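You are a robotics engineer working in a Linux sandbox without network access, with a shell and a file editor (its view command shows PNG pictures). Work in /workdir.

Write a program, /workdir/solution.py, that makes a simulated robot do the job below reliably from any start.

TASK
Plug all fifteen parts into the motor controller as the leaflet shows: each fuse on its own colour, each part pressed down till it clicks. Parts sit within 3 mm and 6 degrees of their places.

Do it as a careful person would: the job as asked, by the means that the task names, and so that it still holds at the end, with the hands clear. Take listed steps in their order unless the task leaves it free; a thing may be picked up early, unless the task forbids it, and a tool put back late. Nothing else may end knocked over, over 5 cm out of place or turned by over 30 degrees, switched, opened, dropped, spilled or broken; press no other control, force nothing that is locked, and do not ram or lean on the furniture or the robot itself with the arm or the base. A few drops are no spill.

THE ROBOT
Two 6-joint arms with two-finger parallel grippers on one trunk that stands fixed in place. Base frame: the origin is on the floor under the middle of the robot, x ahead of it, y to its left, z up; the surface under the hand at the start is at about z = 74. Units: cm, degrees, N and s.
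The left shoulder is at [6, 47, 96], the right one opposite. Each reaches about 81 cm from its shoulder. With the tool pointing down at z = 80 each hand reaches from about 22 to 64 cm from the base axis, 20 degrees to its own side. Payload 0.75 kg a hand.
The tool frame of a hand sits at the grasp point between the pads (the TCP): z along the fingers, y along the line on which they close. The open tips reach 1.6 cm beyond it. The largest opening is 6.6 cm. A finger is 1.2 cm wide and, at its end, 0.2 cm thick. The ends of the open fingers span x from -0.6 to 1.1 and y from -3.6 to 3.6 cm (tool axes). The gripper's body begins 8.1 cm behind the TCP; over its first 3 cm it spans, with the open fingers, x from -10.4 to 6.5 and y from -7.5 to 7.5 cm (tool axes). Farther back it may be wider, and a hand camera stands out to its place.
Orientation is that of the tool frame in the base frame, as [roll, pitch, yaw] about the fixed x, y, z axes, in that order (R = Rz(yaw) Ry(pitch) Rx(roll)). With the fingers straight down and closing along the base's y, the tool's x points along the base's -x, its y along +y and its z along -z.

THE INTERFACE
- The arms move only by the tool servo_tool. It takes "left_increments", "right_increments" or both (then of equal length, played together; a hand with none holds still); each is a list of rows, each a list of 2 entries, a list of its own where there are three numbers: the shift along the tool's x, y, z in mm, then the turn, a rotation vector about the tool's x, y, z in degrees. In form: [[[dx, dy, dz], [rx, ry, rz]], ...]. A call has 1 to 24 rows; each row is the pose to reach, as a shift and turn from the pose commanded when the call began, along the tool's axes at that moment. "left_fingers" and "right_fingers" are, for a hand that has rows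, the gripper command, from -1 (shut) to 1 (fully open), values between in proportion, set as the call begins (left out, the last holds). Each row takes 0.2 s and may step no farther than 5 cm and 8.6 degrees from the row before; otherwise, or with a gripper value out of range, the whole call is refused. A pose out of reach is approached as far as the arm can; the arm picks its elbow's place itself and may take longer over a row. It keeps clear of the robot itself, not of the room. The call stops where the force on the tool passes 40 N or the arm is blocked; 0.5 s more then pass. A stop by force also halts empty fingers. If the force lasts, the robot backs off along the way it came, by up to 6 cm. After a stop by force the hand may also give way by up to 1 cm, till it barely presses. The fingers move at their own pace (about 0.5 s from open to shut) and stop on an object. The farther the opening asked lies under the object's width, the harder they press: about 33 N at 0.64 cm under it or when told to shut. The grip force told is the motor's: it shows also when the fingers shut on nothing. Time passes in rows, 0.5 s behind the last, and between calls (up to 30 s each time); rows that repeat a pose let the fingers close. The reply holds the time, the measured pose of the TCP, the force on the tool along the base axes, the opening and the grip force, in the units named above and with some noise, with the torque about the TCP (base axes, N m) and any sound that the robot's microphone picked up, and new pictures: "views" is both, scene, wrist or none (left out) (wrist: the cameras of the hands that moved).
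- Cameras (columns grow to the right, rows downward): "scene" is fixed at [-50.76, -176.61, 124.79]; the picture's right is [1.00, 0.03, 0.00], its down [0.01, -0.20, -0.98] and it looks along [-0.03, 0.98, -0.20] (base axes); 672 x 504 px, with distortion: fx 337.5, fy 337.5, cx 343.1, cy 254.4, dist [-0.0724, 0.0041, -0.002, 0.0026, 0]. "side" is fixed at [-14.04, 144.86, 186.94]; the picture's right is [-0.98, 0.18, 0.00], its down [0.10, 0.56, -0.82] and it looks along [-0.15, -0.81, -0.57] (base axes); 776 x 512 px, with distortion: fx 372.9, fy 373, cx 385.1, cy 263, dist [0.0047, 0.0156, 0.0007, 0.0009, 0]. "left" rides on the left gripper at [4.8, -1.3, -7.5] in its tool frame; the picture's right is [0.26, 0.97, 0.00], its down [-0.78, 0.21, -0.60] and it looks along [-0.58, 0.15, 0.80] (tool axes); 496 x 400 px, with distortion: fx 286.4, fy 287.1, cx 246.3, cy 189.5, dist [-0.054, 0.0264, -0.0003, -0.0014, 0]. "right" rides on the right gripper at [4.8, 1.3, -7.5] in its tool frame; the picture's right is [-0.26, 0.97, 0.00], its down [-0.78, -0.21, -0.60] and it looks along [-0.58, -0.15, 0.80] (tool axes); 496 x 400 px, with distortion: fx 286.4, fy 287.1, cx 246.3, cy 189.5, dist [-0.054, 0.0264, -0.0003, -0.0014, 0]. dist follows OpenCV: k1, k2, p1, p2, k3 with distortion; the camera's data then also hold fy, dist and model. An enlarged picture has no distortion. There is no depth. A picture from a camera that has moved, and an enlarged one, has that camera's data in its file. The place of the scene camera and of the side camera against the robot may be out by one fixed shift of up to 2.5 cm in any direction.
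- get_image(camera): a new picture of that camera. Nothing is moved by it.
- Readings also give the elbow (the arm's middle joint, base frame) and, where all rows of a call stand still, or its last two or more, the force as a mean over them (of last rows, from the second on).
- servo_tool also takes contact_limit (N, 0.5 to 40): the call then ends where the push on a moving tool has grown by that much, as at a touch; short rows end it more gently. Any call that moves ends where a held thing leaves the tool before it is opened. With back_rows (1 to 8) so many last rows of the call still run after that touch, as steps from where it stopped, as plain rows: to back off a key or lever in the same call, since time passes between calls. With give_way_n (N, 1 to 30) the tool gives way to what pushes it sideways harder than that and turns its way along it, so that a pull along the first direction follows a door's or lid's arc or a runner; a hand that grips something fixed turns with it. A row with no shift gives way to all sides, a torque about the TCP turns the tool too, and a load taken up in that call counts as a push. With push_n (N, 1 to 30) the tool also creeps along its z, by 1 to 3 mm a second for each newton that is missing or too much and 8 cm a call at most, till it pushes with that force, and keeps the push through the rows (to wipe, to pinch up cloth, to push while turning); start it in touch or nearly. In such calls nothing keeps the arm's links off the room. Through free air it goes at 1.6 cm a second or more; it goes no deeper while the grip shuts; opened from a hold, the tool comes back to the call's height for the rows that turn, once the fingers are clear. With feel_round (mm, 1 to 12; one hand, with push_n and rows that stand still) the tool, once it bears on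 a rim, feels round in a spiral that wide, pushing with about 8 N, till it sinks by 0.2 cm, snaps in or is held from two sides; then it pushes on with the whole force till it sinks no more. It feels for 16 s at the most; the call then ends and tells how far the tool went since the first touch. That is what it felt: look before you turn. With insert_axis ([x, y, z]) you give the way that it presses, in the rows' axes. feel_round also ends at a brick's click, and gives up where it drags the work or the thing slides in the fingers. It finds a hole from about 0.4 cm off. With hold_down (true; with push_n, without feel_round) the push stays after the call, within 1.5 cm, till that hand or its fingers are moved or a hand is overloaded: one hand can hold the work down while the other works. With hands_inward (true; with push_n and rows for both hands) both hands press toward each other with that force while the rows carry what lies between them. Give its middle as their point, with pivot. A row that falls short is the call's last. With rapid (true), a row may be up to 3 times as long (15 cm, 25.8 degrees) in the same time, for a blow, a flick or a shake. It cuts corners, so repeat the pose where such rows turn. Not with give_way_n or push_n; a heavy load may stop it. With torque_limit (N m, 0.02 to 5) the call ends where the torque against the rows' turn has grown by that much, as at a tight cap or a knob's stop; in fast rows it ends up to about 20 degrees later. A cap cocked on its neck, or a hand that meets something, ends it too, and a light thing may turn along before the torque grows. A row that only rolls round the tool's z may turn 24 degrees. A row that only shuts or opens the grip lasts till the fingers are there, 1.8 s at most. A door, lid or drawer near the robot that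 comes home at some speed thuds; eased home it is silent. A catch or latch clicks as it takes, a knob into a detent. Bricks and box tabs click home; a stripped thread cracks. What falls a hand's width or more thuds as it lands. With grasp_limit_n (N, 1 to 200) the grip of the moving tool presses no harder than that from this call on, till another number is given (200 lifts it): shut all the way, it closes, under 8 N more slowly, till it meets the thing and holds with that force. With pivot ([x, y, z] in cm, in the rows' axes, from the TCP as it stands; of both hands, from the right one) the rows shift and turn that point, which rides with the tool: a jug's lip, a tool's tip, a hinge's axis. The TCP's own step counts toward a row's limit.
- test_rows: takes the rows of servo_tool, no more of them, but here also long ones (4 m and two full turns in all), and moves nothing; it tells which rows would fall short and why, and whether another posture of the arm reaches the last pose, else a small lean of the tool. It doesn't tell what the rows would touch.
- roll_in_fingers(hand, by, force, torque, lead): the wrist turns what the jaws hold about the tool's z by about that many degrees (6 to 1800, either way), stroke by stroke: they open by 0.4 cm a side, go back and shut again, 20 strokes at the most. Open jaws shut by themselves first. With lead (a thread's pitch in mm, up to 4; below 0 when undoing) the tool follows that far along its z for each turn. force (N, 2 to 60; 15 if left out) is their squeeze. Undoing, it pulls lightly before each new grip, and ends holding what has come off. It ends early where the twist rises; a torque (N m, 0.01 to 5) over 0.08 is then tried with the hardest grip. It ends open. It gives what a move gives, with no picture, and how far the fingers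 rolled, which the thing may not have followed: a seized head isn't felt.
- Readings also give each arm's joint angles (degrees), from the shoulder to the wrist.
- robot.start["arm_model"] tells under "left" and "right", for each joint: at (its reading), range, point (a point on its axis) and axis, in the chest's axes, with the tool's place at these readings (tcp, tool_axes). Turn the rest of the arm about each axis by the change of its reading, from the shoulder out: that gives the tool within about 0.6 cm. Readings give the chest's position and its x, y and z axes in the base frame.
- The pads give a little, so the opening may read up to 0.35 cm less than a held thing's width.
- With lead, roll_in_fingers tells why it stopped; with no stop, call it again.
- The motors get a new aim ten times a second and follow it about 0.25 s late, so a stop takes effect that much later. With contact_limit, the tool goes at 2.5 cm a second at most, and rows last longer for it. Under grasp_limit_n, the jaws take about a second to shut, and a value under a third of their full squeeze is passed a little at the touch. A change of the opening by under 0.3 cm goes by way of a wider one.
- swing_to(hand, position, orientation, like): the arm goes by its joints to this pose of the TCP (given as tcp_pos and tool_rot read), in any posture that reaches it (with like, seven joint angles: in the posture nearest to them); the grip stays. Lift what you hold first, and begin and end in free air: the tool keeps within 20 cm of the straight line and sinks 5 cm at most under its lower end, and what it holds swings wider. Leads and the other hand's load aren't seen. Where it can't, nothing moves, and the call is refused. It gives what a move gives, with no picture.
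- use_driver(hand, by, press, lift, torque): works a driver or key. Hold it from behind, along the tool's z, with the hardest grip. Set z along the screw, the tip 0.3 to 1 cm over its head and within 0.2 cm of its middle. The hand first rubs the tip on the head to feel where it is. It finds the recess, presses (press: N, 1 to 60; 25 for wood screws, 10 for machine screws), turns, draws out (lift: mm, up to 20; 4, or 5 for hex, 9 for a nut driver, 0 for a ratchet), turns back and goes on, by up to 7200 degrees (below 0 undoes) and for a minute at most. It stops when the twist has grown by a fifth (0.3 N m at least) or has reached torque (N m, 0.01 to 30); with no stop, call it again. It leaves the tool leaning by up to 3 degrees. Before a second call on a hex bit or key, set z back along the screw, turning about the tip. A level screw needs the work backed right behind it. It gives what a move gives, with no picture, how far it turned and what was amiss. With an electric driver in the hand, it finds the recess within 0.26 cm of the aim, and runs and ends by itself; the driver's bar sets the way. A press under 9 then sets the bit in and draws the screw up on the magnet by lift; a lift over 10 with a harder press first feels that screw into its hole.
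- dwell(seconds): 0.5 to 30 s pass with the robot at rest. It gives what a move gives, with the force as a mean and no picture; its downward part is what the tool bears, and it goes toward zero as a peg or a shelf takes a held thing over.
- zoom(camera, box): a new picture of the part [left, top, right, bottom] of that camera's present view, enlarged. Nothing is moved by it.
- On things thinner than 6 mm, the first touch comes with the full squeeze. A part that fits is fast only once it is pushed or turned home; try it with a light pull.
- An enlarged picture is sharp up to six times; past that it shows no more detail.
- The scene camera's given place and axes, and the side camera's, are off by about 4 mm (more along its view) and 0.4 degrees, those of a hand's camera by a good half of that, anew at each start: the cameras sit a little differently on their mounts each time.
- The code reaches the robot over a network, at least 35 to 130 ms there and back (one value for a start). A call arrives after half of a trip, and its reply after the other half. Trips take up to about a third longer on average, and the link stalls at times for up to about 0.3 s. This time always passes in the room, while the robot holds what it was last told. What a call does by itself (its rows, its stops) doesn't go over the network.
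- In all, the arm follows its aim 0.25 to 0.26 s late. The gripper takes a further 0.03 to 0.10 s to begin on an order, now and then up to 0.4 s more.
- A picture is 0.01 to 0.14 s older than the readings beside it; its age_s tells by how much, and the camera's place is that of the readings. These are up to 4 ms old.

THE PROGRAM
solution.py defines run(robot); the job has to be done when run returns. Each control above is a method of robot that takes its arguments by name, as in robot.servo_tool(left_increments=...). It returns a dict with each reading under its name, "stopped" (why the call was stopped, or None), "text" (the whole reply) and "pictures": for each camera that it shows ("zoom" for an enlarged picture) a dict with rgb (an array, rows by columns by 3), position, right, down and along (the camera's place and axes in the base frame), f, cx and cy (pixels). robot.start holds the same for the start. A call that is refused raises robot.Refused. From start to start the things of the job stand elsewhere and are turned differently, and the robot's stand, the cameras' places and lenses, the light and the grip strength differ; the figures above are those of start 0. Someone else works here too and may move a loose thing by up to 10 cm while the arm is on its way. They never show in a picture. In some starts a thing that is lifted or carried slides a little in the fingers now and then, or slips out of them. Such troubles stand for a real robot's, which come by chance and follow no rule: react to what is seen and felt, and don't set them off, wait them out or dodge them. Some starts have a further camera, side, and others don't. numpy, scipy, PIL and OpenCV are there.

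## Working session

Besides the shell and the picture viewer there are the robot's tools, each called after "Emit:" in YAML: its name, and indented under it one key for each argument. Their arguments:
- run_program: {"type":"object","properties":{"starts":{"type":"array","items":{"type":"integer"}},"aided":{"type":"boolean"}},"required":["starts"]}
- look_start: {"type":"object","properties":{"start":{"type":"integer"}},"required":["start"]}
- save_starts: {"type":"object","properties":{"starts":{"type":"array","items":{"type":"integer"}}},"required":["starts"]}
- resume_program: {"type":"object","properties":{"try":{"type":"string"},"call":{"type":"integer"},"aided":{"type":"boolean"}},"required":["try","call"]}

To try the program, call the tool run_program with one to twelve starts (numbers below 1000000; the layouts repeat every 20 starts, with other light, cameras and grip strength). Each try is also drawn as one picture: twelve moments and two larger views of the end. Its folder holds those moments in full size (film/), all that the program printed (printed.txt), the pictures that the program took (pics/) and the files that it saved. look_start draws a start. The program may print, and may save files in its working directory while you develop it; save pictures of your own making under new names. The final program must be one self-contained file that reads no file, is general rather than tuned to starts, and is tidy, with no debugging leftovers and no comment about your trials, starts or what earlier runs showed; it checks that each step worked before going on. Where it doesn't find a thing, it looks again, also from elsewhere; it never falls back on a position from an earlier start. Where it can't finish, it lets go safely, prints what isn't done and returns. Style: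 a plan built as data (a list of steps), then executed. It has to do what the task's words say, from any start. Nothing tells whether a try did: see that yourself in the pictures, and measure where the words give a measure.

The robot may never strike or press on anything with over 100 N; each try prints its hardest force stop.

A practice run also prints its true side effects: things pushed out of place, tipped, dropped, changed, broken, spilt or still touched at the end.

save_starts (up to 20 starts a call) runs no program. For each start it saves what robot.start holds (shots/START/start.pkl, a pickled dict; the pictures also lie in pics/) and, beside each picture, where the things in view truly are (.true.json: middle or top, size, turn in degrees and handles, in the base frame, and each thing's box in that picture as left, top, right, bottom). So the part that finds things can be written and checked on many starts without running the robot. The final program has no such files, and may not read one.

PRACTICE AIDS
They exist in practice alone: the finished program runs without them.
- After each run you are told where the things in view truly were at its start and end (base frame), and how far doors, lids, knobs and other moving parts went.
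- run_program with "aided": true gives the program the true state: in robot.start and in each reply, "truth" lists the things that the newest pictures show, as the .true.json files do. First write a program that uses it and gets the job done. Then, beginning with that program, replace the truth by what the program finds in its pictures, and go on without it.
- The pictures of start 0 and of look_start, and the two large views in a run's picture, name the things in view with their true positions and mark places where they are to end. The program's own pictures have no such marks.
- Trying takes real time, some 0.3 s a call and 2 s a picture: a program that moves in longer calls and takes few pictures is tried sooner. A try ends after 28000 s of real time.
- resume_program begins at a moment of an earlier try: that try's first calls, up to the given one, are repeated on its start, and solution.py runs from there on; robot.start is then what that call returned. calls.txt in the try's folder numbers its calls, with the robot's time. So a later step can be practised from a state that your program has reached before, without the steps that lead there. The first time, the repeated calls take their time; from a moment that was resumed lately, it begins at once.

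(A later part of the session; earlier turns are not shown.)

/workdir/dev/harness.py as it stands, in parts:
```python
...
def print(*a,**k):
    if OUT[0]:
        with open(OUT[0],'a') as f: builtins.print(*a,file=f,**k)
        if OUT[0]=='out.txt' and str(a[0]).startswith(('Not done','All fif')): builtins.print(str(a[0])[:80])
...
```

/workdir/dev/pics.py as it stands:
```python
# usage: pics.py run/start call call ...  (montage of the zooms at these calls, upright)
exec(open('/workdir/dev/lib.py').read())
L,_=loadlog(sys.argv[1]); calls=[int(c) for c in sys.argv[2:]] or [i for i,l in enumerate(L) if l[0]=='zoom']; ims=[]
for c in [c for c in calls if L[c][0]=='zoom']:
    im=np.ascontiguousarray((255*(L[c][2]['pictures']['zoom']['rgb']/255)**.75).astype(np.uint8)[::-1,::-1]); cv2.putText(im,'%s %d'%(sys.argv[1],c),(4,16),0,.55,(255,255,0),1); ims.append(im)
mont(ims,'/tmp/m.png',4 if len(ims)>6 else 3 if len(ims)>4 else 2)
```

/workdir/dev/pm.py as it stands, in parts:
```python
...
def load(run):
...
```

```bash
cd /workdir && show(){ awk -v a="== $2" -v b="== $3" '$0~a && /seat/{p=1} $0~b{p=0} p' runs/$1/out.txt | grep -v -E " reg | sight |move . \[-1[12].* -?2[56]\.|press . -2 \{'opening" | cut -c1-170; }; show 038_start38 "MOTOR 2" "MOTOR 3" | head -60; echo; show 038_start37 "MOTOR 2" "MOTOR 3" | head -18; echo;  show 038_start39 "DRIVER 3" "10 A" | head -10; echo; show 037_start31 "DRIVER 3" "10 A" | head -10
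```

```text
122 == MOTOR 2 t 155 l 0 50 [-11.   0.] -> seat [0. 0. 0.] c12
124   move l [-11.18   0.22   3.87] miss [ 0.12  0.01 -0.07  0.18  0.11  0.17] F [-6.8, 13.4, 5.4] op 3.68 0.0
126   move l [-11.27   0.14   2.22] miss [-0.02 -0.08 -0.04  0.04  0.09  0.05] F [0.6, -3.7, 3.8] op 3.68 0.0
128   move l [-11.36   0.2    1.58] miss [ 0.03 -0.02  0.09 -0.2  -0.08 -0.1 ] F [0.9, -3.3, 3.3] op 3.68 0.0
129   press l 1.5 {'opening': 0, 'grasp_limit_n': 4} went [-0.    0.   -0.1  -0.17  0.03  0.06] F [2.0, -5.3, -0.1] op 2.08 9.1
130   press l 1.5 {'opening': 0, 'grasp_limit_n': 200} went [ 0.   -0.    0.01 -0.24  0.    0.19] F [1.6, -3.7, -0.4] op 1.98 33.2
131   move l [-11.22   0.01   2.61] miss [ 0.14 -0.19  0.62 -0.32 -0.39 -0.1 ] F [7.7, -14.1, -9.2] op 1.98 33.0 held [-10.75  -0.04  -0.18  -0.44  -1.34  -1.71]
132   move l [5.34 4.99 5.21] miss [ 0.15 -0.02  0.15 -0.09 -0.17 -0.01] F [-8.9, 9.3, 5.0] op 1.98 33.3 held [ 5.76  4.97  2.41 -0.09 -0.17 -0.01]
133   move r [ 0.85 -9.38  9.  ] miss [-0.16  0.16 -0.11 -0.02 -0.15  0.06] F [-17.5, -9.1, -0.5] op 6.56 0.1
136  > seen mm [ 2.2  0.5 14.9] rot [-0.8  0.3 -0.3] slip [ 0.2 -0.1 -0.   0.6  1.3 -0.3]
137   move l [5.04 5.17 4.23] miss [ 0.01  0.08  0.01  0.19  0.13 -0.14] F [2.0, -2.0, 2.7] op 1.98 32.9 held [ 5.49  5.19  1.42  0.19  0.13 -0.14]
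139  > seen mm [-1.8  0.8  5.6] rot [ 0.2 -0.3  0.2] slip [-0.   0.   0.1 -0.1 -0.5 -0.2]
140   move l [5.15 4.93 3.73] miss [ 0.04 -0.09  0.16 -0.17 -0.2  -0.15] F [-16.0, 16.4, 6.0] op 1.98 32.9 held [ 5.6   4.93  0.92 -0.17 -0.2  -0.15]
141   slide l [0. 0. 0.] went [ 0.01 -0.02 -0.08  0.19  0.03 -0.03] F [-15.3, 16.1, 7.8] op 1.98 33.1
143  > seen mm [ 0.7 -0.4 -0.3] rot [ 0.2 -0.2 -0.2] slip [ 0.1  0.   0.1 -0.3 -0.2  0.1]
144   slide l [-0.05  0.13  0.  ] went [-0.04  0.   -0.13  0.24 -0.41 -0.5 ] F [13.1, -15.8, 4.2] op 1.98 32.3
146  > seen mm [ 0.4 -0.5 -1.5] rot [ 0.3  1.2 -0.6] slip [ 0.2 -0.  -0.1  0.   1.8 -0.1]
146  entered True mm [ 0.4 -0.5 -1.5] rot [ 0.3  1.2 -0.6]
147   press l 10 {} went [ 0.01 -0.    0.    0.06  0.09 -0.08] F [-7.8, 8.9, 4.7] op 1.98 33.2 held [ 5.6   4.94  0.71  0.38  1.24 -0.71]
149  > seen mm [ 0.1 -0.7 -1.7] rot [ 0.1  3.2 -1.5] slip [ 0.3 -0.1 -0.2  0.8  2.   0.2]
150   press l 17 {} went [ 0.01  0.08 -0.19  0.21 -0.   -0.  ] F [-7.8, 9.9, 8.3] op 1.98 32.4 held [ 5.57  5.03  0.5   0.27  3.2  -1.53]
152  > seen mm [-0.4 -0.2 -3.6] rot [ 0.2  3.2 -0.7] slip [-0.   0.1 -0.  -0.6 -0.  -0.5]
   # 153 servo_tool t 193.3 | heard: snap
153   press l 21 {} went [-0.03  0.03 -0.37 -0.04  0.18  0.08] F [10.0, -11.6, 6.0] op 1.98 32.5 held [ 5.51  5.04  0.13  0.18  3.39 -0.62]
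154   press l 24 {} went [ 0.   -0.01 -0.01 -0.09  0.05  0.02] F [5.2, -6.3, 7.9] op 1.98 32.3 held [ 5.51  5.03  0.12  0.08  3.43 -0.6 ]
156  > seen mm [-0.7 -0.2 -7.6] rot [ 0.5  3.2 -0.5] slip [ 0.3 -0.  -0.1 -0.4 -0.2  0.2]
157   move l [5.04 5.02 2.96] miss [ 0.04 -0.01  0.02 -0.2   0.15 -0.37] F [16.6, -18.9, -4.1] op 1.98 32.6 held [ 5.56  5.01  0.12 -0.2   0.15 -0.37]
157  home True  24
158   press l 1 {} went [-0.   -0.01 -0.   -0.1  -0.04  0.05] F [11.4, -12.5, -4.4] op 1.98 32.5 held [ 5.57  5.    0.12 -0.31  0.1  -0.32]
159   press l 1 {'grasp_limit_n': 1} went [-0.    0.   -0.    0.09 -0.06 -0.03] F [0.4, -0.1, -1.5] op 2.06 4.2 held [ 5.57  5.    0.12 -0.22  0.05 -0.35]
160   press l 1 {'opening': 3.66} went [ 0.01 -0.    0.01 -0.01 -0.01 -0.  ] F [-0.3, 0.3, -0.9] op 3.68 0.1
161   move l [5.07 5.02 5.46] miss [ 0.02  0.01 -0.01  0.04 -0.06 -0.12] F [17.8, -19.2, -9.9] op 3.68 0.1
165   move l [-9.15  8.96 17.35] miss [-0.   -0.05 -0.1   0.01 -0.02 -0.1 ] F [18.0, -18.5, -0.1] op 6.56 0.0
168   move l [-1.94 16.43 13.32] miss [ 0.06  0.1  -0.08  0.24  0.14  0.29] F [2.8, -2.5, 5.2] op 6.56 0.2
170  released [ 2.6  0.5  1.1  0.  -6.5  0.2]
171   move l [5.2  5.17 5.48] miss [ 0.09  0.13  0.08  0.07 -0.04  0.25] F [-13.0, 14.6, 6.7] op 3.66 0.1
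173   move l [5.23 5.03 3.75] miss [ 0.04 -0.02  0.06  0.03 -0.15  0.08] F [-13.6, 13.6, 7.0] op 3.66 0.1
175   move l [5.37 5.03 3.09] miss [ 0.14 -0.01  0.19 -0.09 -0.23 -0.05] F [-11.6, 14.3, 6.6] op 3.66 0.2
176   press l 1.5 {'opening': 0, 'grasp_limit_n': 4} went [-0.04 -0.01  0.01  0.05 -0.05  0.06] F [-2.8, 3.3, -0.4] op 2.1 1.2
177   press l 1.5 {'opening': 0, 'grasp_limit_n': 200} went [ 0.   -0.01  0.   -0.08  0.03  0.04] F [-3.1, 4.4, 0.7] op 1.98 32.1
178   move r [ 0.81 -9.63  8.23] miss [-0.19 -0.08 -0.08 -0.21  0.01 -0.11] F [-17.8, -9.2, 0.3] op 6.56 0.1
181  > seen mm [-0.6 -0.3 -7.7] rot [-0.2  1.8 -0.8] slip [ 3.  -0.2 -3.2  0.5  8.1 -0.3]
182   move l [5.29 4.99 3.07] miss [ 0.06 -0.02 -0.02  0.25 -0.14 -0.17] F [-6.7, 6.7, 12.2] op 1.98 32.2 held [ 5.6   5.01  0.07  0.25 -0.14 -0.17]
183   press l 16 {} went [-0.   -0.01 -0.01  0.34 -0.17 -0.18] F [-10.7, 10.2, 18.8] op 1.98 32.6 held [ 5.61  5.02  0.06  0.59 -0.31 -0.35]
184   press l 1 {} went [-0.01 -0.    0.01 -0.11  0.15  0.19] F [-2.2, 1.7, -0.3] op 1.98 32.4 held [ 5.59  5.02  0.07  0.48 -0.15 -0.16]
185   press l 1 {'grasp_limit_n': 1} went [ 0.04 -0.   -0.01 -0.1  -0.03 -0.08] F [-2.8, 3.8, 0.5] op 2.06 3.1 held [ 5.63  5.01  0.06  0.38 -0.18 -0.24]
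186   press l 1 {'opening': 3.66} went [ 0.   -0.    0.01 -0.   -0.    0.01] F [-2.7, 2.9, 0.4] op 3.68 0.1
187   move l [5.33 4.96 5.65] miss [ 0.01 -0.02  0.08  0.02 -0.16 -0.08] F [16.2, -18.5, -9.8] op 3.68 0.1
191   move l [-9.12  9.   17.31] miss [ 0.03 -0.01 -0.14  0.08 -0.14  0.12] F [17.0, -17.7, 0.1] op 6.56 0.1
194   move l [-1.89 16.48 13.14] miss [ 0.11  0.15 -0.25  0.36  0.06  0.38] F [4.5, -1.6, 4.5] op 6.56 0.1
196  released [ 2.2  0.6  1.1  0.4 -5.7  1.1]
197   move l [5.22 4.95 5.77] miss [ 0.11 -0.08  0.37 -0.5  -0.46  0.01] F [-4.5, 5.2, 5.6] op 3.64 0.1
199   move l [5.18 4.96 3.79] miss [ 0.02 -0.05  0.08 -0.19 -0.01  0.11] F [-8.8, 11.1, 5.3] op 3.64 0.1
201   move l [5.18 5.   2.83] miss [-0.01 -0.01 -0.08  0.02  0.11  0.24] F [1.7, -2.1, 3.8] op 3.64 0.0
202   press l 1.5 {'opening': 0, 'grasp_limit_n': 4} went [-0.04 -0.01 -0.13  0.11  0.12 -0.19] F [-0.5, 1.2, 0.2] op 2.08 9.1
203   press l 1.5 {'opening': 0, 'grasp_limit_n': 200} went [0. 0. 0. 0. 0. 0.] F [-2.6, 2.6, 0.0] op 1.98 32.9
204   move r [ 0.88 -9.47  8.23] miss [-0.12  0.07 -0.08 -0.02  0.1   0.11] F [-19.7, -10.2, 1.1] op 6.56 0.1
207  > seen mm [-0.2 -0.3 -7.6] rot [-0.5  0.7 -2.4] slip [ 2.6 -0.3 -2.3  3.3  6.2  1.3]
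208   move l [5.14 4.95 2.72] miss [ 0.01  0.01  0.01 -0.12  0.16 -0.26] F [-12.6, 16.4, 9.0] op 1.98 32.7 held [ 5.57  4.99  0.11 -0.12  0.16 -0.26]
209   press l 16 {} went [ 0.    0.01 -0.01  0.01  0.01  0.01] F [10.3, -13.6, 7.3] op 1.98 32.8 held [ 5.57  5.    0.09 -0.11  0.17 -0.25]

127 == MOTOR 2 t 156 l 0 55 [-11.   0.] -> seat [0. 0. 0.] c13
130   move l [-11.3    0.29   3.93] miss [0.01 0.04 0.04 0.04 0.11 0.2 ] F [-5.3, 9.1, 5.0] op 3.66 0.2
132   move l [-11.37   0.37   1.92] miss [-0.07  0.13 -0.29  0.19  0.4   0.08] F [-2.2, 4.8, 4.9] op 3.66 0.0
134   move l [-11.38   0.31   1.33] miss [ 0.01  0.1  -0.07  0.25  0.01 -0.19] F [-6.4, 14.8, 5.7] op 3.66 0.2
135   press l 1.5 {'opening': 0, 'grasp_limit_n': 4} went [ 0.   -0.   -0.02 -0.14  0.07  0.1 ] F [0.0, -1.9, -0.4] op 2.09 1.1
136   press l 1.5 {'opening': 0, 'grasp_limit_n': 200} went [ 0.01 -0.02 -0.02  0.08  0.09 -0.2 ] F [3.8, -9.2, -0.1] op 1.98 32.2
137   move l [-11.24   0.14   2.24] miss [ 0.13 -0.15  0.44 -0.17 -0.31 -0.06] F [7.2, -14.4, -10.8] op 1.98 32.1 held [-10.8    0.13  -0.38  -0.13  -0.83  -0.1 ]
138   move l [5.35 5.2  4.91] miss [0.15 0.2  0.02 0.07 0.08 0.33] F [-14.3, 15.3, 5.7] op 1.98 32.3 held [5.75 5.21 2.28 0.07 0.08 0.33]
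139   move r [ 1.05 -8.8   8.48] miss [-0.27  0.06 -0.29 -0.23  0.08 -0.19] F [-16.7, -9.8, 1.0] op 6.58 0.1
142  > seen mm [-0.2  2.1 13.7] rot [ 0.2  2.6 -2.1] slip [ 0.5  0.2 -0.6  1.8  3.1  1.4]
143   move l [5.07 5.07 4.05] miss [ 0.06  0.    0.03 -0.08  0.24 -0.26] F [-14.1, 16.9, 5.7] op 1.98 32.1 held [ 5.53  5.09  1.44 -0.08  0.24 -0.26]
145  > seen mm [-0.9  0.1  5.7] rot [-0.3  0.4  0.1] slip [-0.  -0.2 -0.2 -0.1  0.1 -0.4]
While trying to plug a terminal plug into MOTOR 2: the terminal plug has turned in the fingers
146   move l [5.14 5.02 5.2 ] miss [ 0.04 -0.04  0.66 -0.17 -0.24 -0.16] F [13.2, -13.6, -9.8] op 1.98 32.7 held [ 5.59  5.02  2.6  -0.46  0.18 -0.01]
147   move l [5.27 4.94 6.43] miss [ 0.13 -0.08  0.93 -0.07 -0.52 -0.07] F [14.0, -14.2, -8.6] op 1.98 32.5 held [ 5.74  4.94  3.84 -0.52 -0.34 -0.08]
148   move l [5.25 4.92 7.47] miss [-0.02 -0.01 -0.13  0.21  0.14 -0.26] F [13.1, -15.0, -8.5] op 1.98 32.8 held [ 5.72  4.93  4.88 -0.32 -0.19 -0.34]
151   move r [ 1.31 -8.67  8.75] miss [ 0.08  0.06  0.21  0.12 -0.19  0.06] F [-15.8, -9.3, -0.8] op 6.58 0.2
154   move r [-16.75 -12.36  20.57] miss [-0.16  0.29  0.02  0.16  0.14  0.23] F [10.9, 10.9, 0.3] op 6.58 0.0

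418 == DRIVER 3 t 498 l 0 45 [ 1. 17.] -> seat [0. 0. 0.] c7
420   move l [ 0.6  16.87  4.67] miss [ 0.05  0.05  0.11 -0.21  0.32 -0.16] F [-6.1, 4.3, 5.0] op 2.77 0.0
422   move l [ 0.63 16.88  2.82] miss [ 0.03  0.02 -0.04 -0.23  0.1   0.12] F [0.6, -1.2, 3.5] op 2.77 0.0
424   move l [ 0.53 16.82  1.97] miss [-0.   -0.07 -0.06 -0.12  0.28 -0.07] F [1.4, -1.3, 4.0] op 2.77 0.1
425   press l 1.5 {'opening': 0, 'grasp_limit_n': 4} went [-0.05 -0.01 -0.09  0.03  0.24 -0.08] F [-0.5, -0.4, -0.4] op 2.08 3.3
426   press l 1.5 {'opening': 0, 'grasp_limit_n': 200} went [0. 0. 0. 0. 0. 0.] F [-3.8, 3.6, 1.2] op 1.98 31.6
While trying to plug a driver into DRIVER 3: the fingers did not take the driver
428   move l [ 0.54 16.88  6.97] miss [ 0.07  0.06  0.19  0.09 -0.12  0.07] F [5.3, -4.9, -6.8] op 2.97 0.1
433   move l [-16.88  12.26  20.64] miss [-0.01  0.04 -0.03  0.25  0.11 -0.03] F [-0.3, -0.5, -6.5] op 6.57 0.1
434 board [ 0.01 -0.07 -0.14 -0.01  0.43 -0.8 ]

416 == DRIVER 3 t 492 l 0 50 [ 1. 17.] -> seat [0. 0. 0.] c8
418   move l [ 0.78 16.6   4.96] miss [ 0.37 -0.24  0.44 -0.66 -0.6  -0.12] F [0.5, -0.4, 4.5] op 2.77 0.1
420   move l [ 0.49 16.98  2.69] miss [ 0.    0.1  -0.13  0.06  0.18 -0.01] F [-2.5, 3.0, 3.9] op 2.77 0.0
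422   move l [ 0.45 16.85  1.91] miss [-0.03 -0.09 -0.08 -0.05  0.19 -0.13] F [-0.4, -1.9, 3.8] op 2.77 0.0
423   press l 1.5 {'opening': 0, 'grasp_limit_n': 4} went [ 0.07  0.11 -0.06  0.1   0.02 -0.05] F [-3.4, 2.0, 1.2] op 1.75 5.6
424   press l 1.5 {'opening': 0, 'grasp_limit_n': 200} went [ 0.02  0.03  0.02 -0.02 -0.01  0.04] F [-2.5, 2.1, 1.9] op 1.58 24.7
While trying to plug a driver into DRIVER 3: the fingers did not take the driver
426   move l [ 0.62 16.92  6.67] miss [ 0.07  0.05 -0.05  0.2  -0.12  0.09] F [10.1, -8.0, -8.6] op 2.57 0.1
431   move l [-16.56  12.37  20.81] miss [-0.04 -0.08 -0.   -0.04 -0.17 -0.12] F [2.5, -3.1, -6.5] op 6.57 0.0
432 board [ 0.09 -0.22 -0.16 -0.1   0.26 -0.59]
```

```bash
cd /workdir && python3 - <<'E'
import pickle
L,_=pickle.load(open('/workdir/runs/038_start41/log.pkl','rb'))
for i in (82,86,100,114,116,140,142,156,160,166):
    print(i,[ (t['name'][:12],t['centre'],t['tilt']) for t in L[i][2]['truth'] if ('terminal' in t['name'] and t['centre'][1]>0) or 'main board' in t['name']])
print(L[114][2]['truth'][0])
L,_=pickle.load(open('/workdir/runs/038_start38/log.pkl','rb'))
for i in (146,149,152,156,163,181,189,207):
    print(i,[ (t['name'][:12],t['centre'],t['tilt']) for t in L[i][2]['truth'] if ('terminal' in t['name'] and 6>t['centre'][1]>0) ])
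E
python3 dev/pics.py 038/38 155 156 162 163 167 170;
```

```text
82 [('terminal plu', [60.5, 8.8, 78.1], 4), ('controller m', [55.0, -0.5, 76.7], 0)]
86 [('terminal plu', [60.5, 8.7, 77.8], 4), ('controller m', [55.0, -0.5, 76.7], 0)]
100 [('terminal plu', [60.5, 8.8, 77.8], 4)]
114 [('terminal plu', [60.5, 8.8, 77.8], 4)]
116 [('terminal plu', [60.5, 8.8, 77.8], 4), ('controller m', [55.0, -0.5, 76.7], 0)]
140 [('terminal plu', [60.5, 8.8, 77.9], 1)]
142 [('terminal plu', [60.5, 8.8, 77.9], 1), ('controller m', [54.9, -0.5, 76.7], 0)]
156 [('terminal plu', [61.0, 8.2, 77.9], 9)]
160 [('terminal plu', [61.0, 8.2, 77.9], 9)]
166 [('terminal plu', [61.0, 8.2, 77.9], 9), ('controller m', [55.2, -0.8, 76.7], 0)]
{'name': 'processor module', 'centre': [49.0, -24.3, 76.1], 'size': [4.9, 2.2, 1.8], 'yaw': -90.0, 'tilt': 0, 'foot_top_z': [75.2, 77.0]}
146 [('terminal plu', [60.6, 4.4, 78.3], 1)]
149 [('terminal plu', [60.6, 4.4, 78.3], 1)]
152 [('terminal plu', [60.6, 4.5, 78.1], 1)]
156 [('terminal plu', [60.6, 4.5, 77.8], 1)]
163 [('terminal plu', [60.5, 4.5, 77.8], 2)]
181 [('terminal plu', [60.5, 4.5, 77.8], 2)]
189 [('terminal plu', [60.5, 4.5, 77.8], 1)]
207 [('terminal plu', [60.5, 4.5, 77.8], 1)]
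```

View /tmp/m.png

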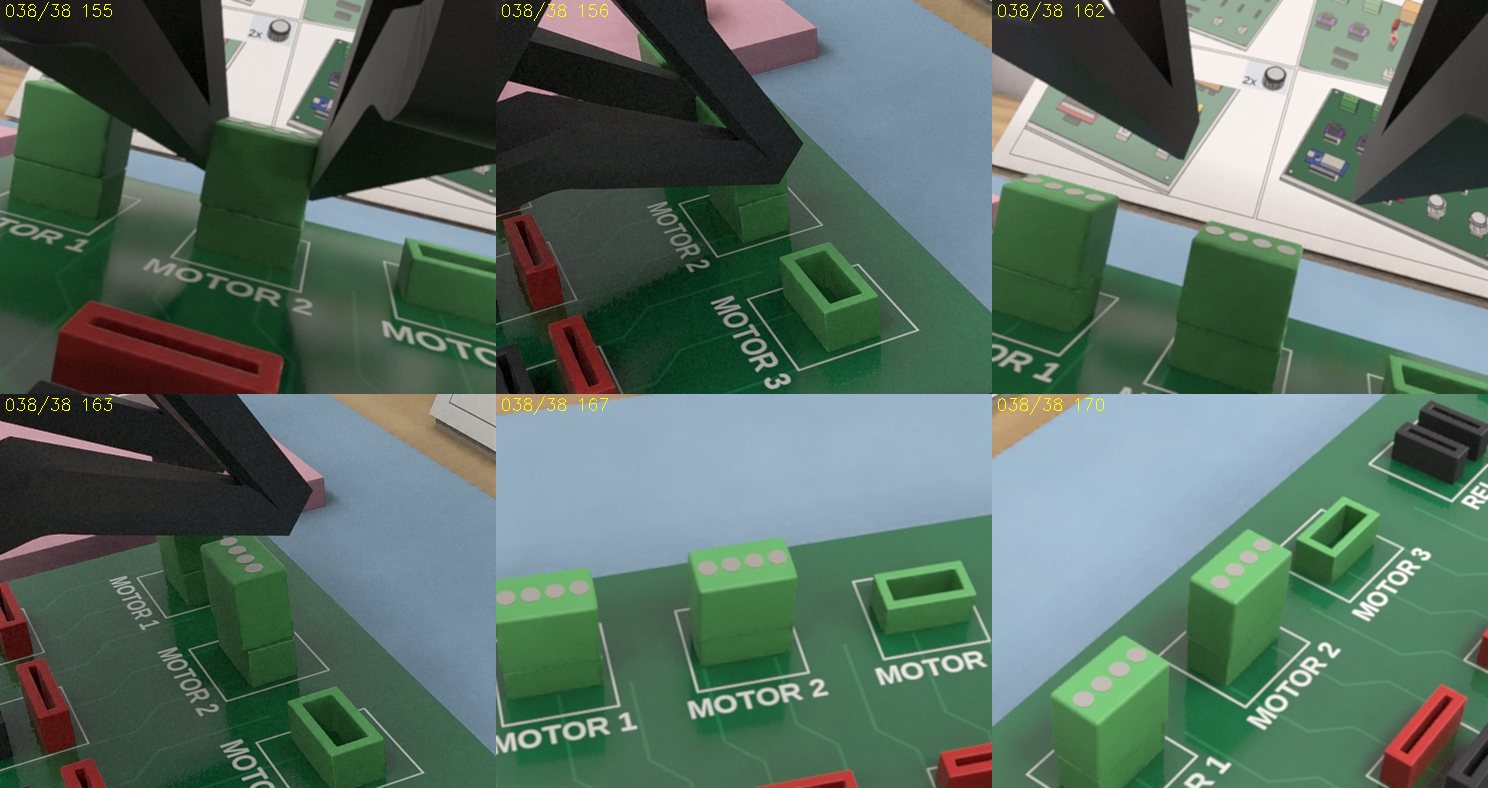

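```bash
cd /workdir && wc -l src/*.py && cat src/a_geometry.py src/b_kit.py
```

```text
  145 src/a_geometry.py
  191 src/b_kit.py
  281 src/c_vision.py
  303 src/d_hand.py
  312 src/e_world.py
  177 src/f_grasps.py
  467 src/g_work.py
   45 src/h_plan.py
 1921 total
from copy import copy, deepcopy
from dataclasses import dataclass

import cv2
import numpy as np
from scipy.spatial.transform import Rotation

# ---------------------------------------------------------------------------
# Poses (4 x 4 matrices, cm)
# ---------------------------------------------------------------------------

DEG = np.pi / 180
UP = np.array([0.0, 0.0, 1.0])


def pose(rotation=None, position=(0, 0, 0)):
    result = np.eye(4)
    if rotation is not None:
        result[:3, :3] = rotation
    result[:3, 3] = position
    return result


def shift(x=0.0, y=0.0, z=0.0):
    return pose(None, (x, y, z))


def turn_matrix(vector):
    return cv2.Rodrigues(np.asarray(vector, float))[0]


def turn_vector(matrix):
    return Rotation.from_matrix(matrix[:3, :3]).as_rotvec()


def turn(axis, degrees):
    return pose(turn_matrix(np.eye(3)["xyz".index(axis)] * degrees * DEG))


def inverse(frame):
    return pose(frame[:3, :3].T, -frame[:3, :3].T @ frame[:3, 3])


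def apply(frame, points):
    return np.asarray(points) @ frame[:3, :3].T + frame[:3, 3]


def from_twist(twist):
    """The pose of a shift (first three numbers) and a rotation vector (last three)."""
    return pose(turn_matrix(twist[3:]), twist[:3])


def to_twist(frame):
    return np.r_[frame[:3, 3], turn_vector(frame)]


def difference(goal, now):
    """Shift and rotation vector that lead from one pose to another, in the outer axes."""
    return np.r_[goal[:3, 3] - now[:3, 3], turn_vector(goal @ inverse(now))]


def moved(frame, twist):
    """A pose shifted, and turned about its own origin, in the outer axes."""
    return pose(turn_matrix(twist[3:]) @ frame[:3, :3], frame[:3, 3] + twist[:3])


def spread(cm, degrees):
    """The covariance of a twist with these standard deviations."""
    return np.diag(np.r_[np.broadcast_to(cm, 3), np.broadcast_to(degrees, 3) * DEG] ** 2)


def length(vectors):
    return np.linalg.norm(vectors, axis=-1)


def unit(vectors):
    return vectors / length(vectors)[..., None]


def heading(frame):
    return np.arctan2(frame[1, 0] - frame[0, 1], frame[0, 0] + frame[1, 1]) / DEG


# ---------------------------------------------------------------------------
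# Shapes: lists of flat, convex faces. A face's paint is a pair of colours:
# how it looks when it faces sideways, and how when it faces up.
# ---------------------------------------------------------------------------

def rectangle(x, y, size_x, size_y):
    return np.array([[1, 1], [-1, 1], [-1, -1], [1, -1]]) * [size_x / 2, size_y / 2] + [x, y]


def circle(x, y, diameter, corners=16):
    angles = np.arange(corners) * 2 * np.pi / corners
    return np.c_[np.cos(angles), np.sin(angles)] * diameter / 2 + [x, y]


def level(outline, z):
    return np.c_[outline, np.full(len(outline), z)]


def plain(colour):
    return colour, colour


def patch(outline, z, paint):
    """A mark that lies on a level face."""
    return [(level(outline, z + 0.002), paint)]


def solid(foot, top, paint, end_paint=None):
    sides = [(np.array([foot[i - 1], foot[i], top[i], top[i - 1]]), paint) for i in range(len(foot))]
    return sides + [(top, end_paint or paint), (foot[::-1], end_paint or paint)]


def prism(outline, low, high, paint):
    return solid(level(outline, low), level(outline, high), paint)


def block(x, y, size_x, size_y, low, high, paint):
    return prism(rectangle(x, y, size_x, size_y), low, high, paint)


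class Shape:
    """Faces as arrays. A face whose paint is None only hides what lies behind it."""

    def __init__(self, faces):
        corners = [corners for corners, _ in faces]
        sizes = [len(c) for c in corners]
        self.paints = np.array([paint or plain((np.nan,) * 3) for _, paint in faces], float)
        self.points = np.vstack(corners)
        self.low, self.high = self.points.min(0), self.points.max(0)
        self.first = np.r_[0, np.cumsum(sizes)]
        self.face_of = np.repeat(np.arange(len(faces)), sizes)
        self.next = np.concatenate([np.roll(np.arange(n), -1) + at for n, at in zip(sizes, self.first)])
        a, b, c = (self.points[self.first[:-1] + i] for i in range(3))
        self.normals = unit(np.cross(b - a, c - b))

    def upness(self, frame):
        """How far each face is turned up in a pose, from 0 to 1."""
        return np.maximum(self.normals @ frame[2, :3], 0)

    def colours(self, frame):
        side, top = self.paints[:, 0], self.paints[:, 1]
        return side + (top - side) * self.upness(frame)[:, None]


# ---------------------------------------------------------------------------
# What the kit and the fingers look like.
# The board's frame: origin in the middle of its face, x toward the motor sockets, z up.
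# A part's frame: origin at its foot, axes as the board's once it is plugged in.
# ---------------------------------------------------------------------------

BOARD_GREEN = (40, 70, 42), (54, 94, 56)
WOOD = plain((190, 148, 95))
MAT_BLUE = WOOD[0], (130, 146, 150)
PAD_PINK = (118, 72, 71), (217, 141, 132)
BLACK = (17, 16, 14), (43, 39, 34)
SLOT = plain((10, 9, 8))
SOCKET_RED = (70, 12, 8), (184, 42, 33)
SOCKET_GREEN = (36, 77, 30), (100, 176, 84)
PLUG_GREEN = (45, 82, 33), (76, 133, 62)
ORANGE = (145, 71, 19), (224, 128, 37)
PURPLE = (48, 22, 50), (66, 36, 68)
NAVY = (18, 28, 55), (39, 62, 110)
DARK_RED = (88, 26, 20), (135, 34, 26)
METAL = (92, 76, 76), (128, 120, 104)
FIN = (78, 72, 63), (130, 114, 102)
WHITE = (125, 113, 92), (190, 185, 158)
FUSE_PAINTS = {"red": ((92, 17, 11), (172, 44, 33)), "blue": ((26, 50, 82), (52, 94, 143)),
               "yellow": ((130, 97, 14), (201, 161, 23))}
GOLD = (85, 70, 20), (190, 145, 55)
BLADE = (48, 60, 44), (128, 120, 104)
GREY = 78, 84, 84
PRINT = plain((140, 155, 130))
FINGER = plain((30, 26, 21))

BOARD_SIZE = 16.4, 24.4
PADS = [(1.02, y, 21.0, 14.9) for y in (22.04, -22.04)]
MAT = 1.0, 0, 30.0, 60.0
TABLE_Z, MAT_Z, PAD_Z, SOCKET_Z = -2.42, -1.42, -0.42, 0.86
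PIN_LENGTH, PIN_PITCH = 0.8, 0.254


def slotted(x, y, size_x, size_y, paint=BLACK, slot=SLOT, wall=0.21):
    return (block(x, y, size_x, size_y, 0, SOCKET_Z, paint)
            + patch(rectangle(x, y, size_x - 2 * wall, size_y - 2 * wall), SOCKET_Z, slot))


def printed_frame(size_x, size_y, line=0.08):
    return [face for side in (1, -1) for outline in (rectangle(side * size_x / 2, 0, line, size_y + line),
                                                     rectangle(0, side * size_y / 2, size_x - line, line))
            for face in patch(outline, 0, PRINT)]


def header(x, count, paint=BLACK):
    """A row of pins under a module."""
    faces = block(x, 0, 0.25, count * PIN_PITCH, PIN_LENGTH, 1.04, paint)
    for y in (np.arange(count) - (count - 1) / 2) * PIN_PITCH:
        faces += block(x, y, 0.07, 0.07, 0, PIN_LENGTH, GOLD)[:4]
    return faces


def heat_sink():
    faces, outline = block(0, 0, 1.06, 1.2, 1.2, 1.45, METAL), rectangle(0, 1.845, 1.06, 0.79)[::-1]
    for y in np.arange(-2, 3) * 0.27:
        faces += solid(np.insert(outline, 1, y - 0.06, 1), np.insert(outline, 1, y + 0.06, 1), plain(FIN[1]), FIN)
    return faces


@dataclass(eq=False)
class Kind:
    """A kind of part.

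    bands: the ranges of height at which the fingers can hold it, the first being for plugging it in;
    floor: how low on it the fingertips may be as it goes home; holds: the directions, in degrees from its y, across
    which it can be held; twins: the turns that leave it looking the same; depth: how far it goes
    into its socket; rests: the attitudes in which it can be put down.
    """
    name: str
    paint: tuple
    faces: list
    socket: list
    bands: list
    floor: float
    holds: tuple = (0, 90)
    twins: tuple = (0,)
    depth: float = PIN_LENGTH
    seat_z: float = SOCKET_Z - PIN_LENGTH
    in_foam: float = 0.75
    rests: tuple = (np.eye(4), turn("y", 90), turn("y", -90))

    def __post_init__(self):
        self.shape = Shape(self.faces)
        self.middle = np.array([0, 0, (self.bands[-1][0] + self.shape.high[2]) / 2])
        self.radius = length(self.shape.points - self.middle).max()


def fuse(colour):
    paint = FUSE_PAINTS[colour]
    socket = patch(rectangle(0, 0, 2.24, 1.82), 0, paint) + block(0, 0, 1.82, 0.53, 0, SOCKET_Z, BLACK)
    faces = (block(0, 0, 1.8, 0.44, 0.8, 1.8, paint) + block(0, 0, 1.9, 0.52, 1.8, 2.0, paint)
             + patch(rectangle(0, 0, 0.7, 0.36), 2.0, None))
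    for x in (-0.46, 0.46):
        faces += block(x, 0, 0.52, 0.07, 0, PIN_LENGTH, BLADE)
        socket += patch(rectangle(x, 0, 0.54, 0.18), SOCKET_Z, SLOT)
    return Kind(colour + " fuse", paint, faces, socket,
                bands=[(0.8, 2.0)], floor=1.05, twins=(0, 180), rests=(turn("x", 90), turn("x", -90)))


PLUG = Kind("terminal plug", PLUG_GREEN,
            block(0, 0, 1.19, 2.07, 0.8, 2.4, PLUG_GREEN) + block(0, 0, 0.58, 1.55, 0, 0.8, PLUG_GREEN)
            + [face for y in (-0.75, -0.25, 0.25, 0.75) for face in patch(circle(0, y, 0.38, 6), 2.43, WHITE)],
            slotted(0, 0, 1.08, 2.08, SOCKET_GREEN, plain((26, 66, 21)), 0.23) + printed_frame(2.38, 2.48),
            bands=[(0.8, 2.4)], floor=1.1, holds=(0, 90, 30, -30), twins=(0, 180))
RELAY = Kind("relay", ORANGE,
             block(0, 0, 2.0, 2.68, 0.8, 1.22, BLACK) + block(0, 0, 2.0, 2.63, 1.22, 4.16, ORANGE)
             + block(0, 0.65, 1.4, 0.1, 0, 0.8, BLADE) + block(0, -0.65, 1.4, 0.1, 0, 0.8, BLADE),
             slotted(0, 0.65, 1.89, 0.61) + slotted(0, -0.65, 1.89, 0.61) + printed_frame(2.47, 3.07),
             bands=[(1.2, 3.6)], floor=2.0, twins=(0, 180))
DRIVER = Kind("driver", PURPLE,
              header(0.635, 8, SOCKET_RED) + header(-0.635, 6) + block(0, 0, 1.53, 2.08, 1.04, 1.2, PURPLE)
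              + patch(rectangle(0.66, 0, 0.2, 2.06), 1.2, plain(DARK_RED[0])) + heat_sink(),
              slotted(0.635, 0, 0.62, 2.33, SOCKET_RED, plain(SOCKET_RED[0])) + slotted(-0.635, 0, 0.62, 1.82)
              + printed_frame(2.39, 2.47),
              bands=[(1.3, 2.24), (1.04, 1.2)], floor=1.5)
PROCESSOR = Kind("processor", NAVY,
                 header(0.89, 16) + header(-0.89, 12) + block(0, 0, 2.18, 4.74, 1.04, 1.22, NAVY)
                 + block(0, -0.7, 1.57, 2.56, 1.22, 1.78, METAL) + block(0, 2.09, 0.81, 0.8, 1.22, 1.49, METAL)
                 + patch(rectangle(0, 1.13, 0.53, 0.53), 1.27, BLACK),
                 slotted(0.89, 0, 0.62, 4.35) + slotted(-0.89, 0, 0.62, 3.34) + printed_frame(2.55, 5.29),
                 bands=[(1.04, 1.22)], floor=0.55)
DISPLAY = Kind("display", DARK_RED,
               header(1.02, 10) + header(-1.02, 6) + block(0, 0, 2.56, 4.59, 1.04, 1.22, DARK_RED)
               + block(0.33, 0, 1.92, 4.2, 1.22, 1.97, WHITE) + patch(rectangle(0.33, 0, 1.68, 3.98), 1.97, BLACK),
               slotted(1.02, 0, 0.62, 2.83) + slotted(-1.02, 0, 0.62, 1.82) + printed_frame(2.96, 4.97),
               bands=[(1.04, 1.22)], floor=0.55)
KNOB = Kind("knob", BLACK,
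            prism(circle(0, 0, 1.96), 0, 1.62, BLACK) + patch(circle(0, 0, 1.52), 1.62, WHITE),
            block(0, 0, 1.4, 1.4, 0, SOCKET_Z, (BOARD_GREEN[1], WHITE[1])) + prism(circle(0, 0, 0.6, 12), SOCKET_Z, 1.9, WHITE),
            bands=[(0, 1.6)], floor=0.3, holds=tuple(range(0, 180, 15)), twins=tuple(range(0, 360, 15)),
            depth=1.0, seat_z=0.92, in_foam=0)
FUSES = {colour: fuse(colour) for colour in FUSE_PAINTS}


@dataclass(eq=False)
class Socket:
    name: str
    kind: Kind
    x: float
    y: float

    def __post_init__(self):
        self.faces = [(corners + [self.x, self.y, 0], colour) for corners, colour in self.kind.socket]
        self.shape = Shape([face for face in self.faces if face[0][:, 2].max() > 0.1])
        self.seat = shift(self.x, self.y, self.kind.seat_z)


# The board as the leaflet draws it: each socket's name, what goes there, and its place.
SOCKETS = {entry[0]: Socket(*entry) for entry in [
    ("MOTOR 1", PLUG, 5.6, 9.2), ("MOTOR 2", PLUG, 5.6, 5.0), ("MOTOR 3", PLUG, 5.6, 0.8),
    ("RELAY 1", RELAY, 5.6, -4.4), ("RELAY 2", RELAY, 5.6, -9.6),
    ("DRIVER 1", DRIVER, 0.2, 9.2), ("DRIVER 2", DRIVER, 0.2, 5.0), ("DRIVER 3", DRIVER, 0.2, 0.8),
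    ("10 A", FUSES["red"], 0.4, -3.6), ("15 A", FUSES["blue"], 0.4, -7.0), ("20 A", FUSES["yellow"], 0.4, -10.4),
    ("PROCESSOR", PROCESSOR, -5.0, 8.2), ("DISPLAY", DISPLAY, -5.0, 0.8),
    ("SPEED", KNOB, -5.0, -5.0), ("TORQUE", KNOB, -5.0, -9.8),
]}

BOARD = Shape(block(0, 0, *BOARD_SIZE, -0.16, 0, BOARD_GREEN)
              + block(0, 0, 17.0, 25.0, MAT_Z, -0.6, None)
              + [face for corner in rectangle(0, 0, 15.2, 23.2) for face in patch(circle(*corner, 0.54, 8), 0.08, WHITE)]
              + [face for socket in SOCKETS.values() for face in socket.faces])
TRAY = Shape(block(*MAT, TABLE_Z, MAT_Z, MAT_BLUE) + patch(rectangle(-2, 0, 44, 62), TABLE_Z, WOOD)
             + [face for pad in PADS for face in block(*pad, MAT_Z, PAD_Z, PAD_PINK)]
             + patch(rectangle(1, 14, 21, 1.2), MAT_Z, None) + patch(rectangle(1, -14, 21, 1.2), MAT_Z, None))
BACKDROP = Shape(patch(rectangle(0, 0, 400, 400)[::-1], 60, plain((150, 150, 150))))


def fingertips(opening):
    """The wedge-shaped ends of both fingers, in the tool frame."""
    faces = []
    for side in (1, -1):
        root, tip = (level(rectangle(x, side * (opening / 2 + y), size_x, size_y), z)
                     for x, y, size_x, size_y, z in ((-0.02, 1.57, 4.32, 2.05, -4.4), (0.39, 0.04, 1.0, 0.12, 1.6)))
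        faces += solid(root, tip, FINGER)
    return Shape(faces)


def knuckles(opening):
    """The rest of the fingers, as far as the hand's camera sees it."""
    outline = np.array([(-1.6, -4.3), (1.7, -3.5), (2.5, -4.0), (2.9, -4.8), (2.6, -5.7), (1.2, -7.2), (-1.7, -9)])
    faces = []
    for side in (1, -1):
        low, high = sorted(side * (opening / 2 + y) for y in (0.4, 2.6))
        faces += solid(np.insert(outline, 1, low, 1), np.insert(outline, 1, high, 1), None)
    return Shape(faces)
```

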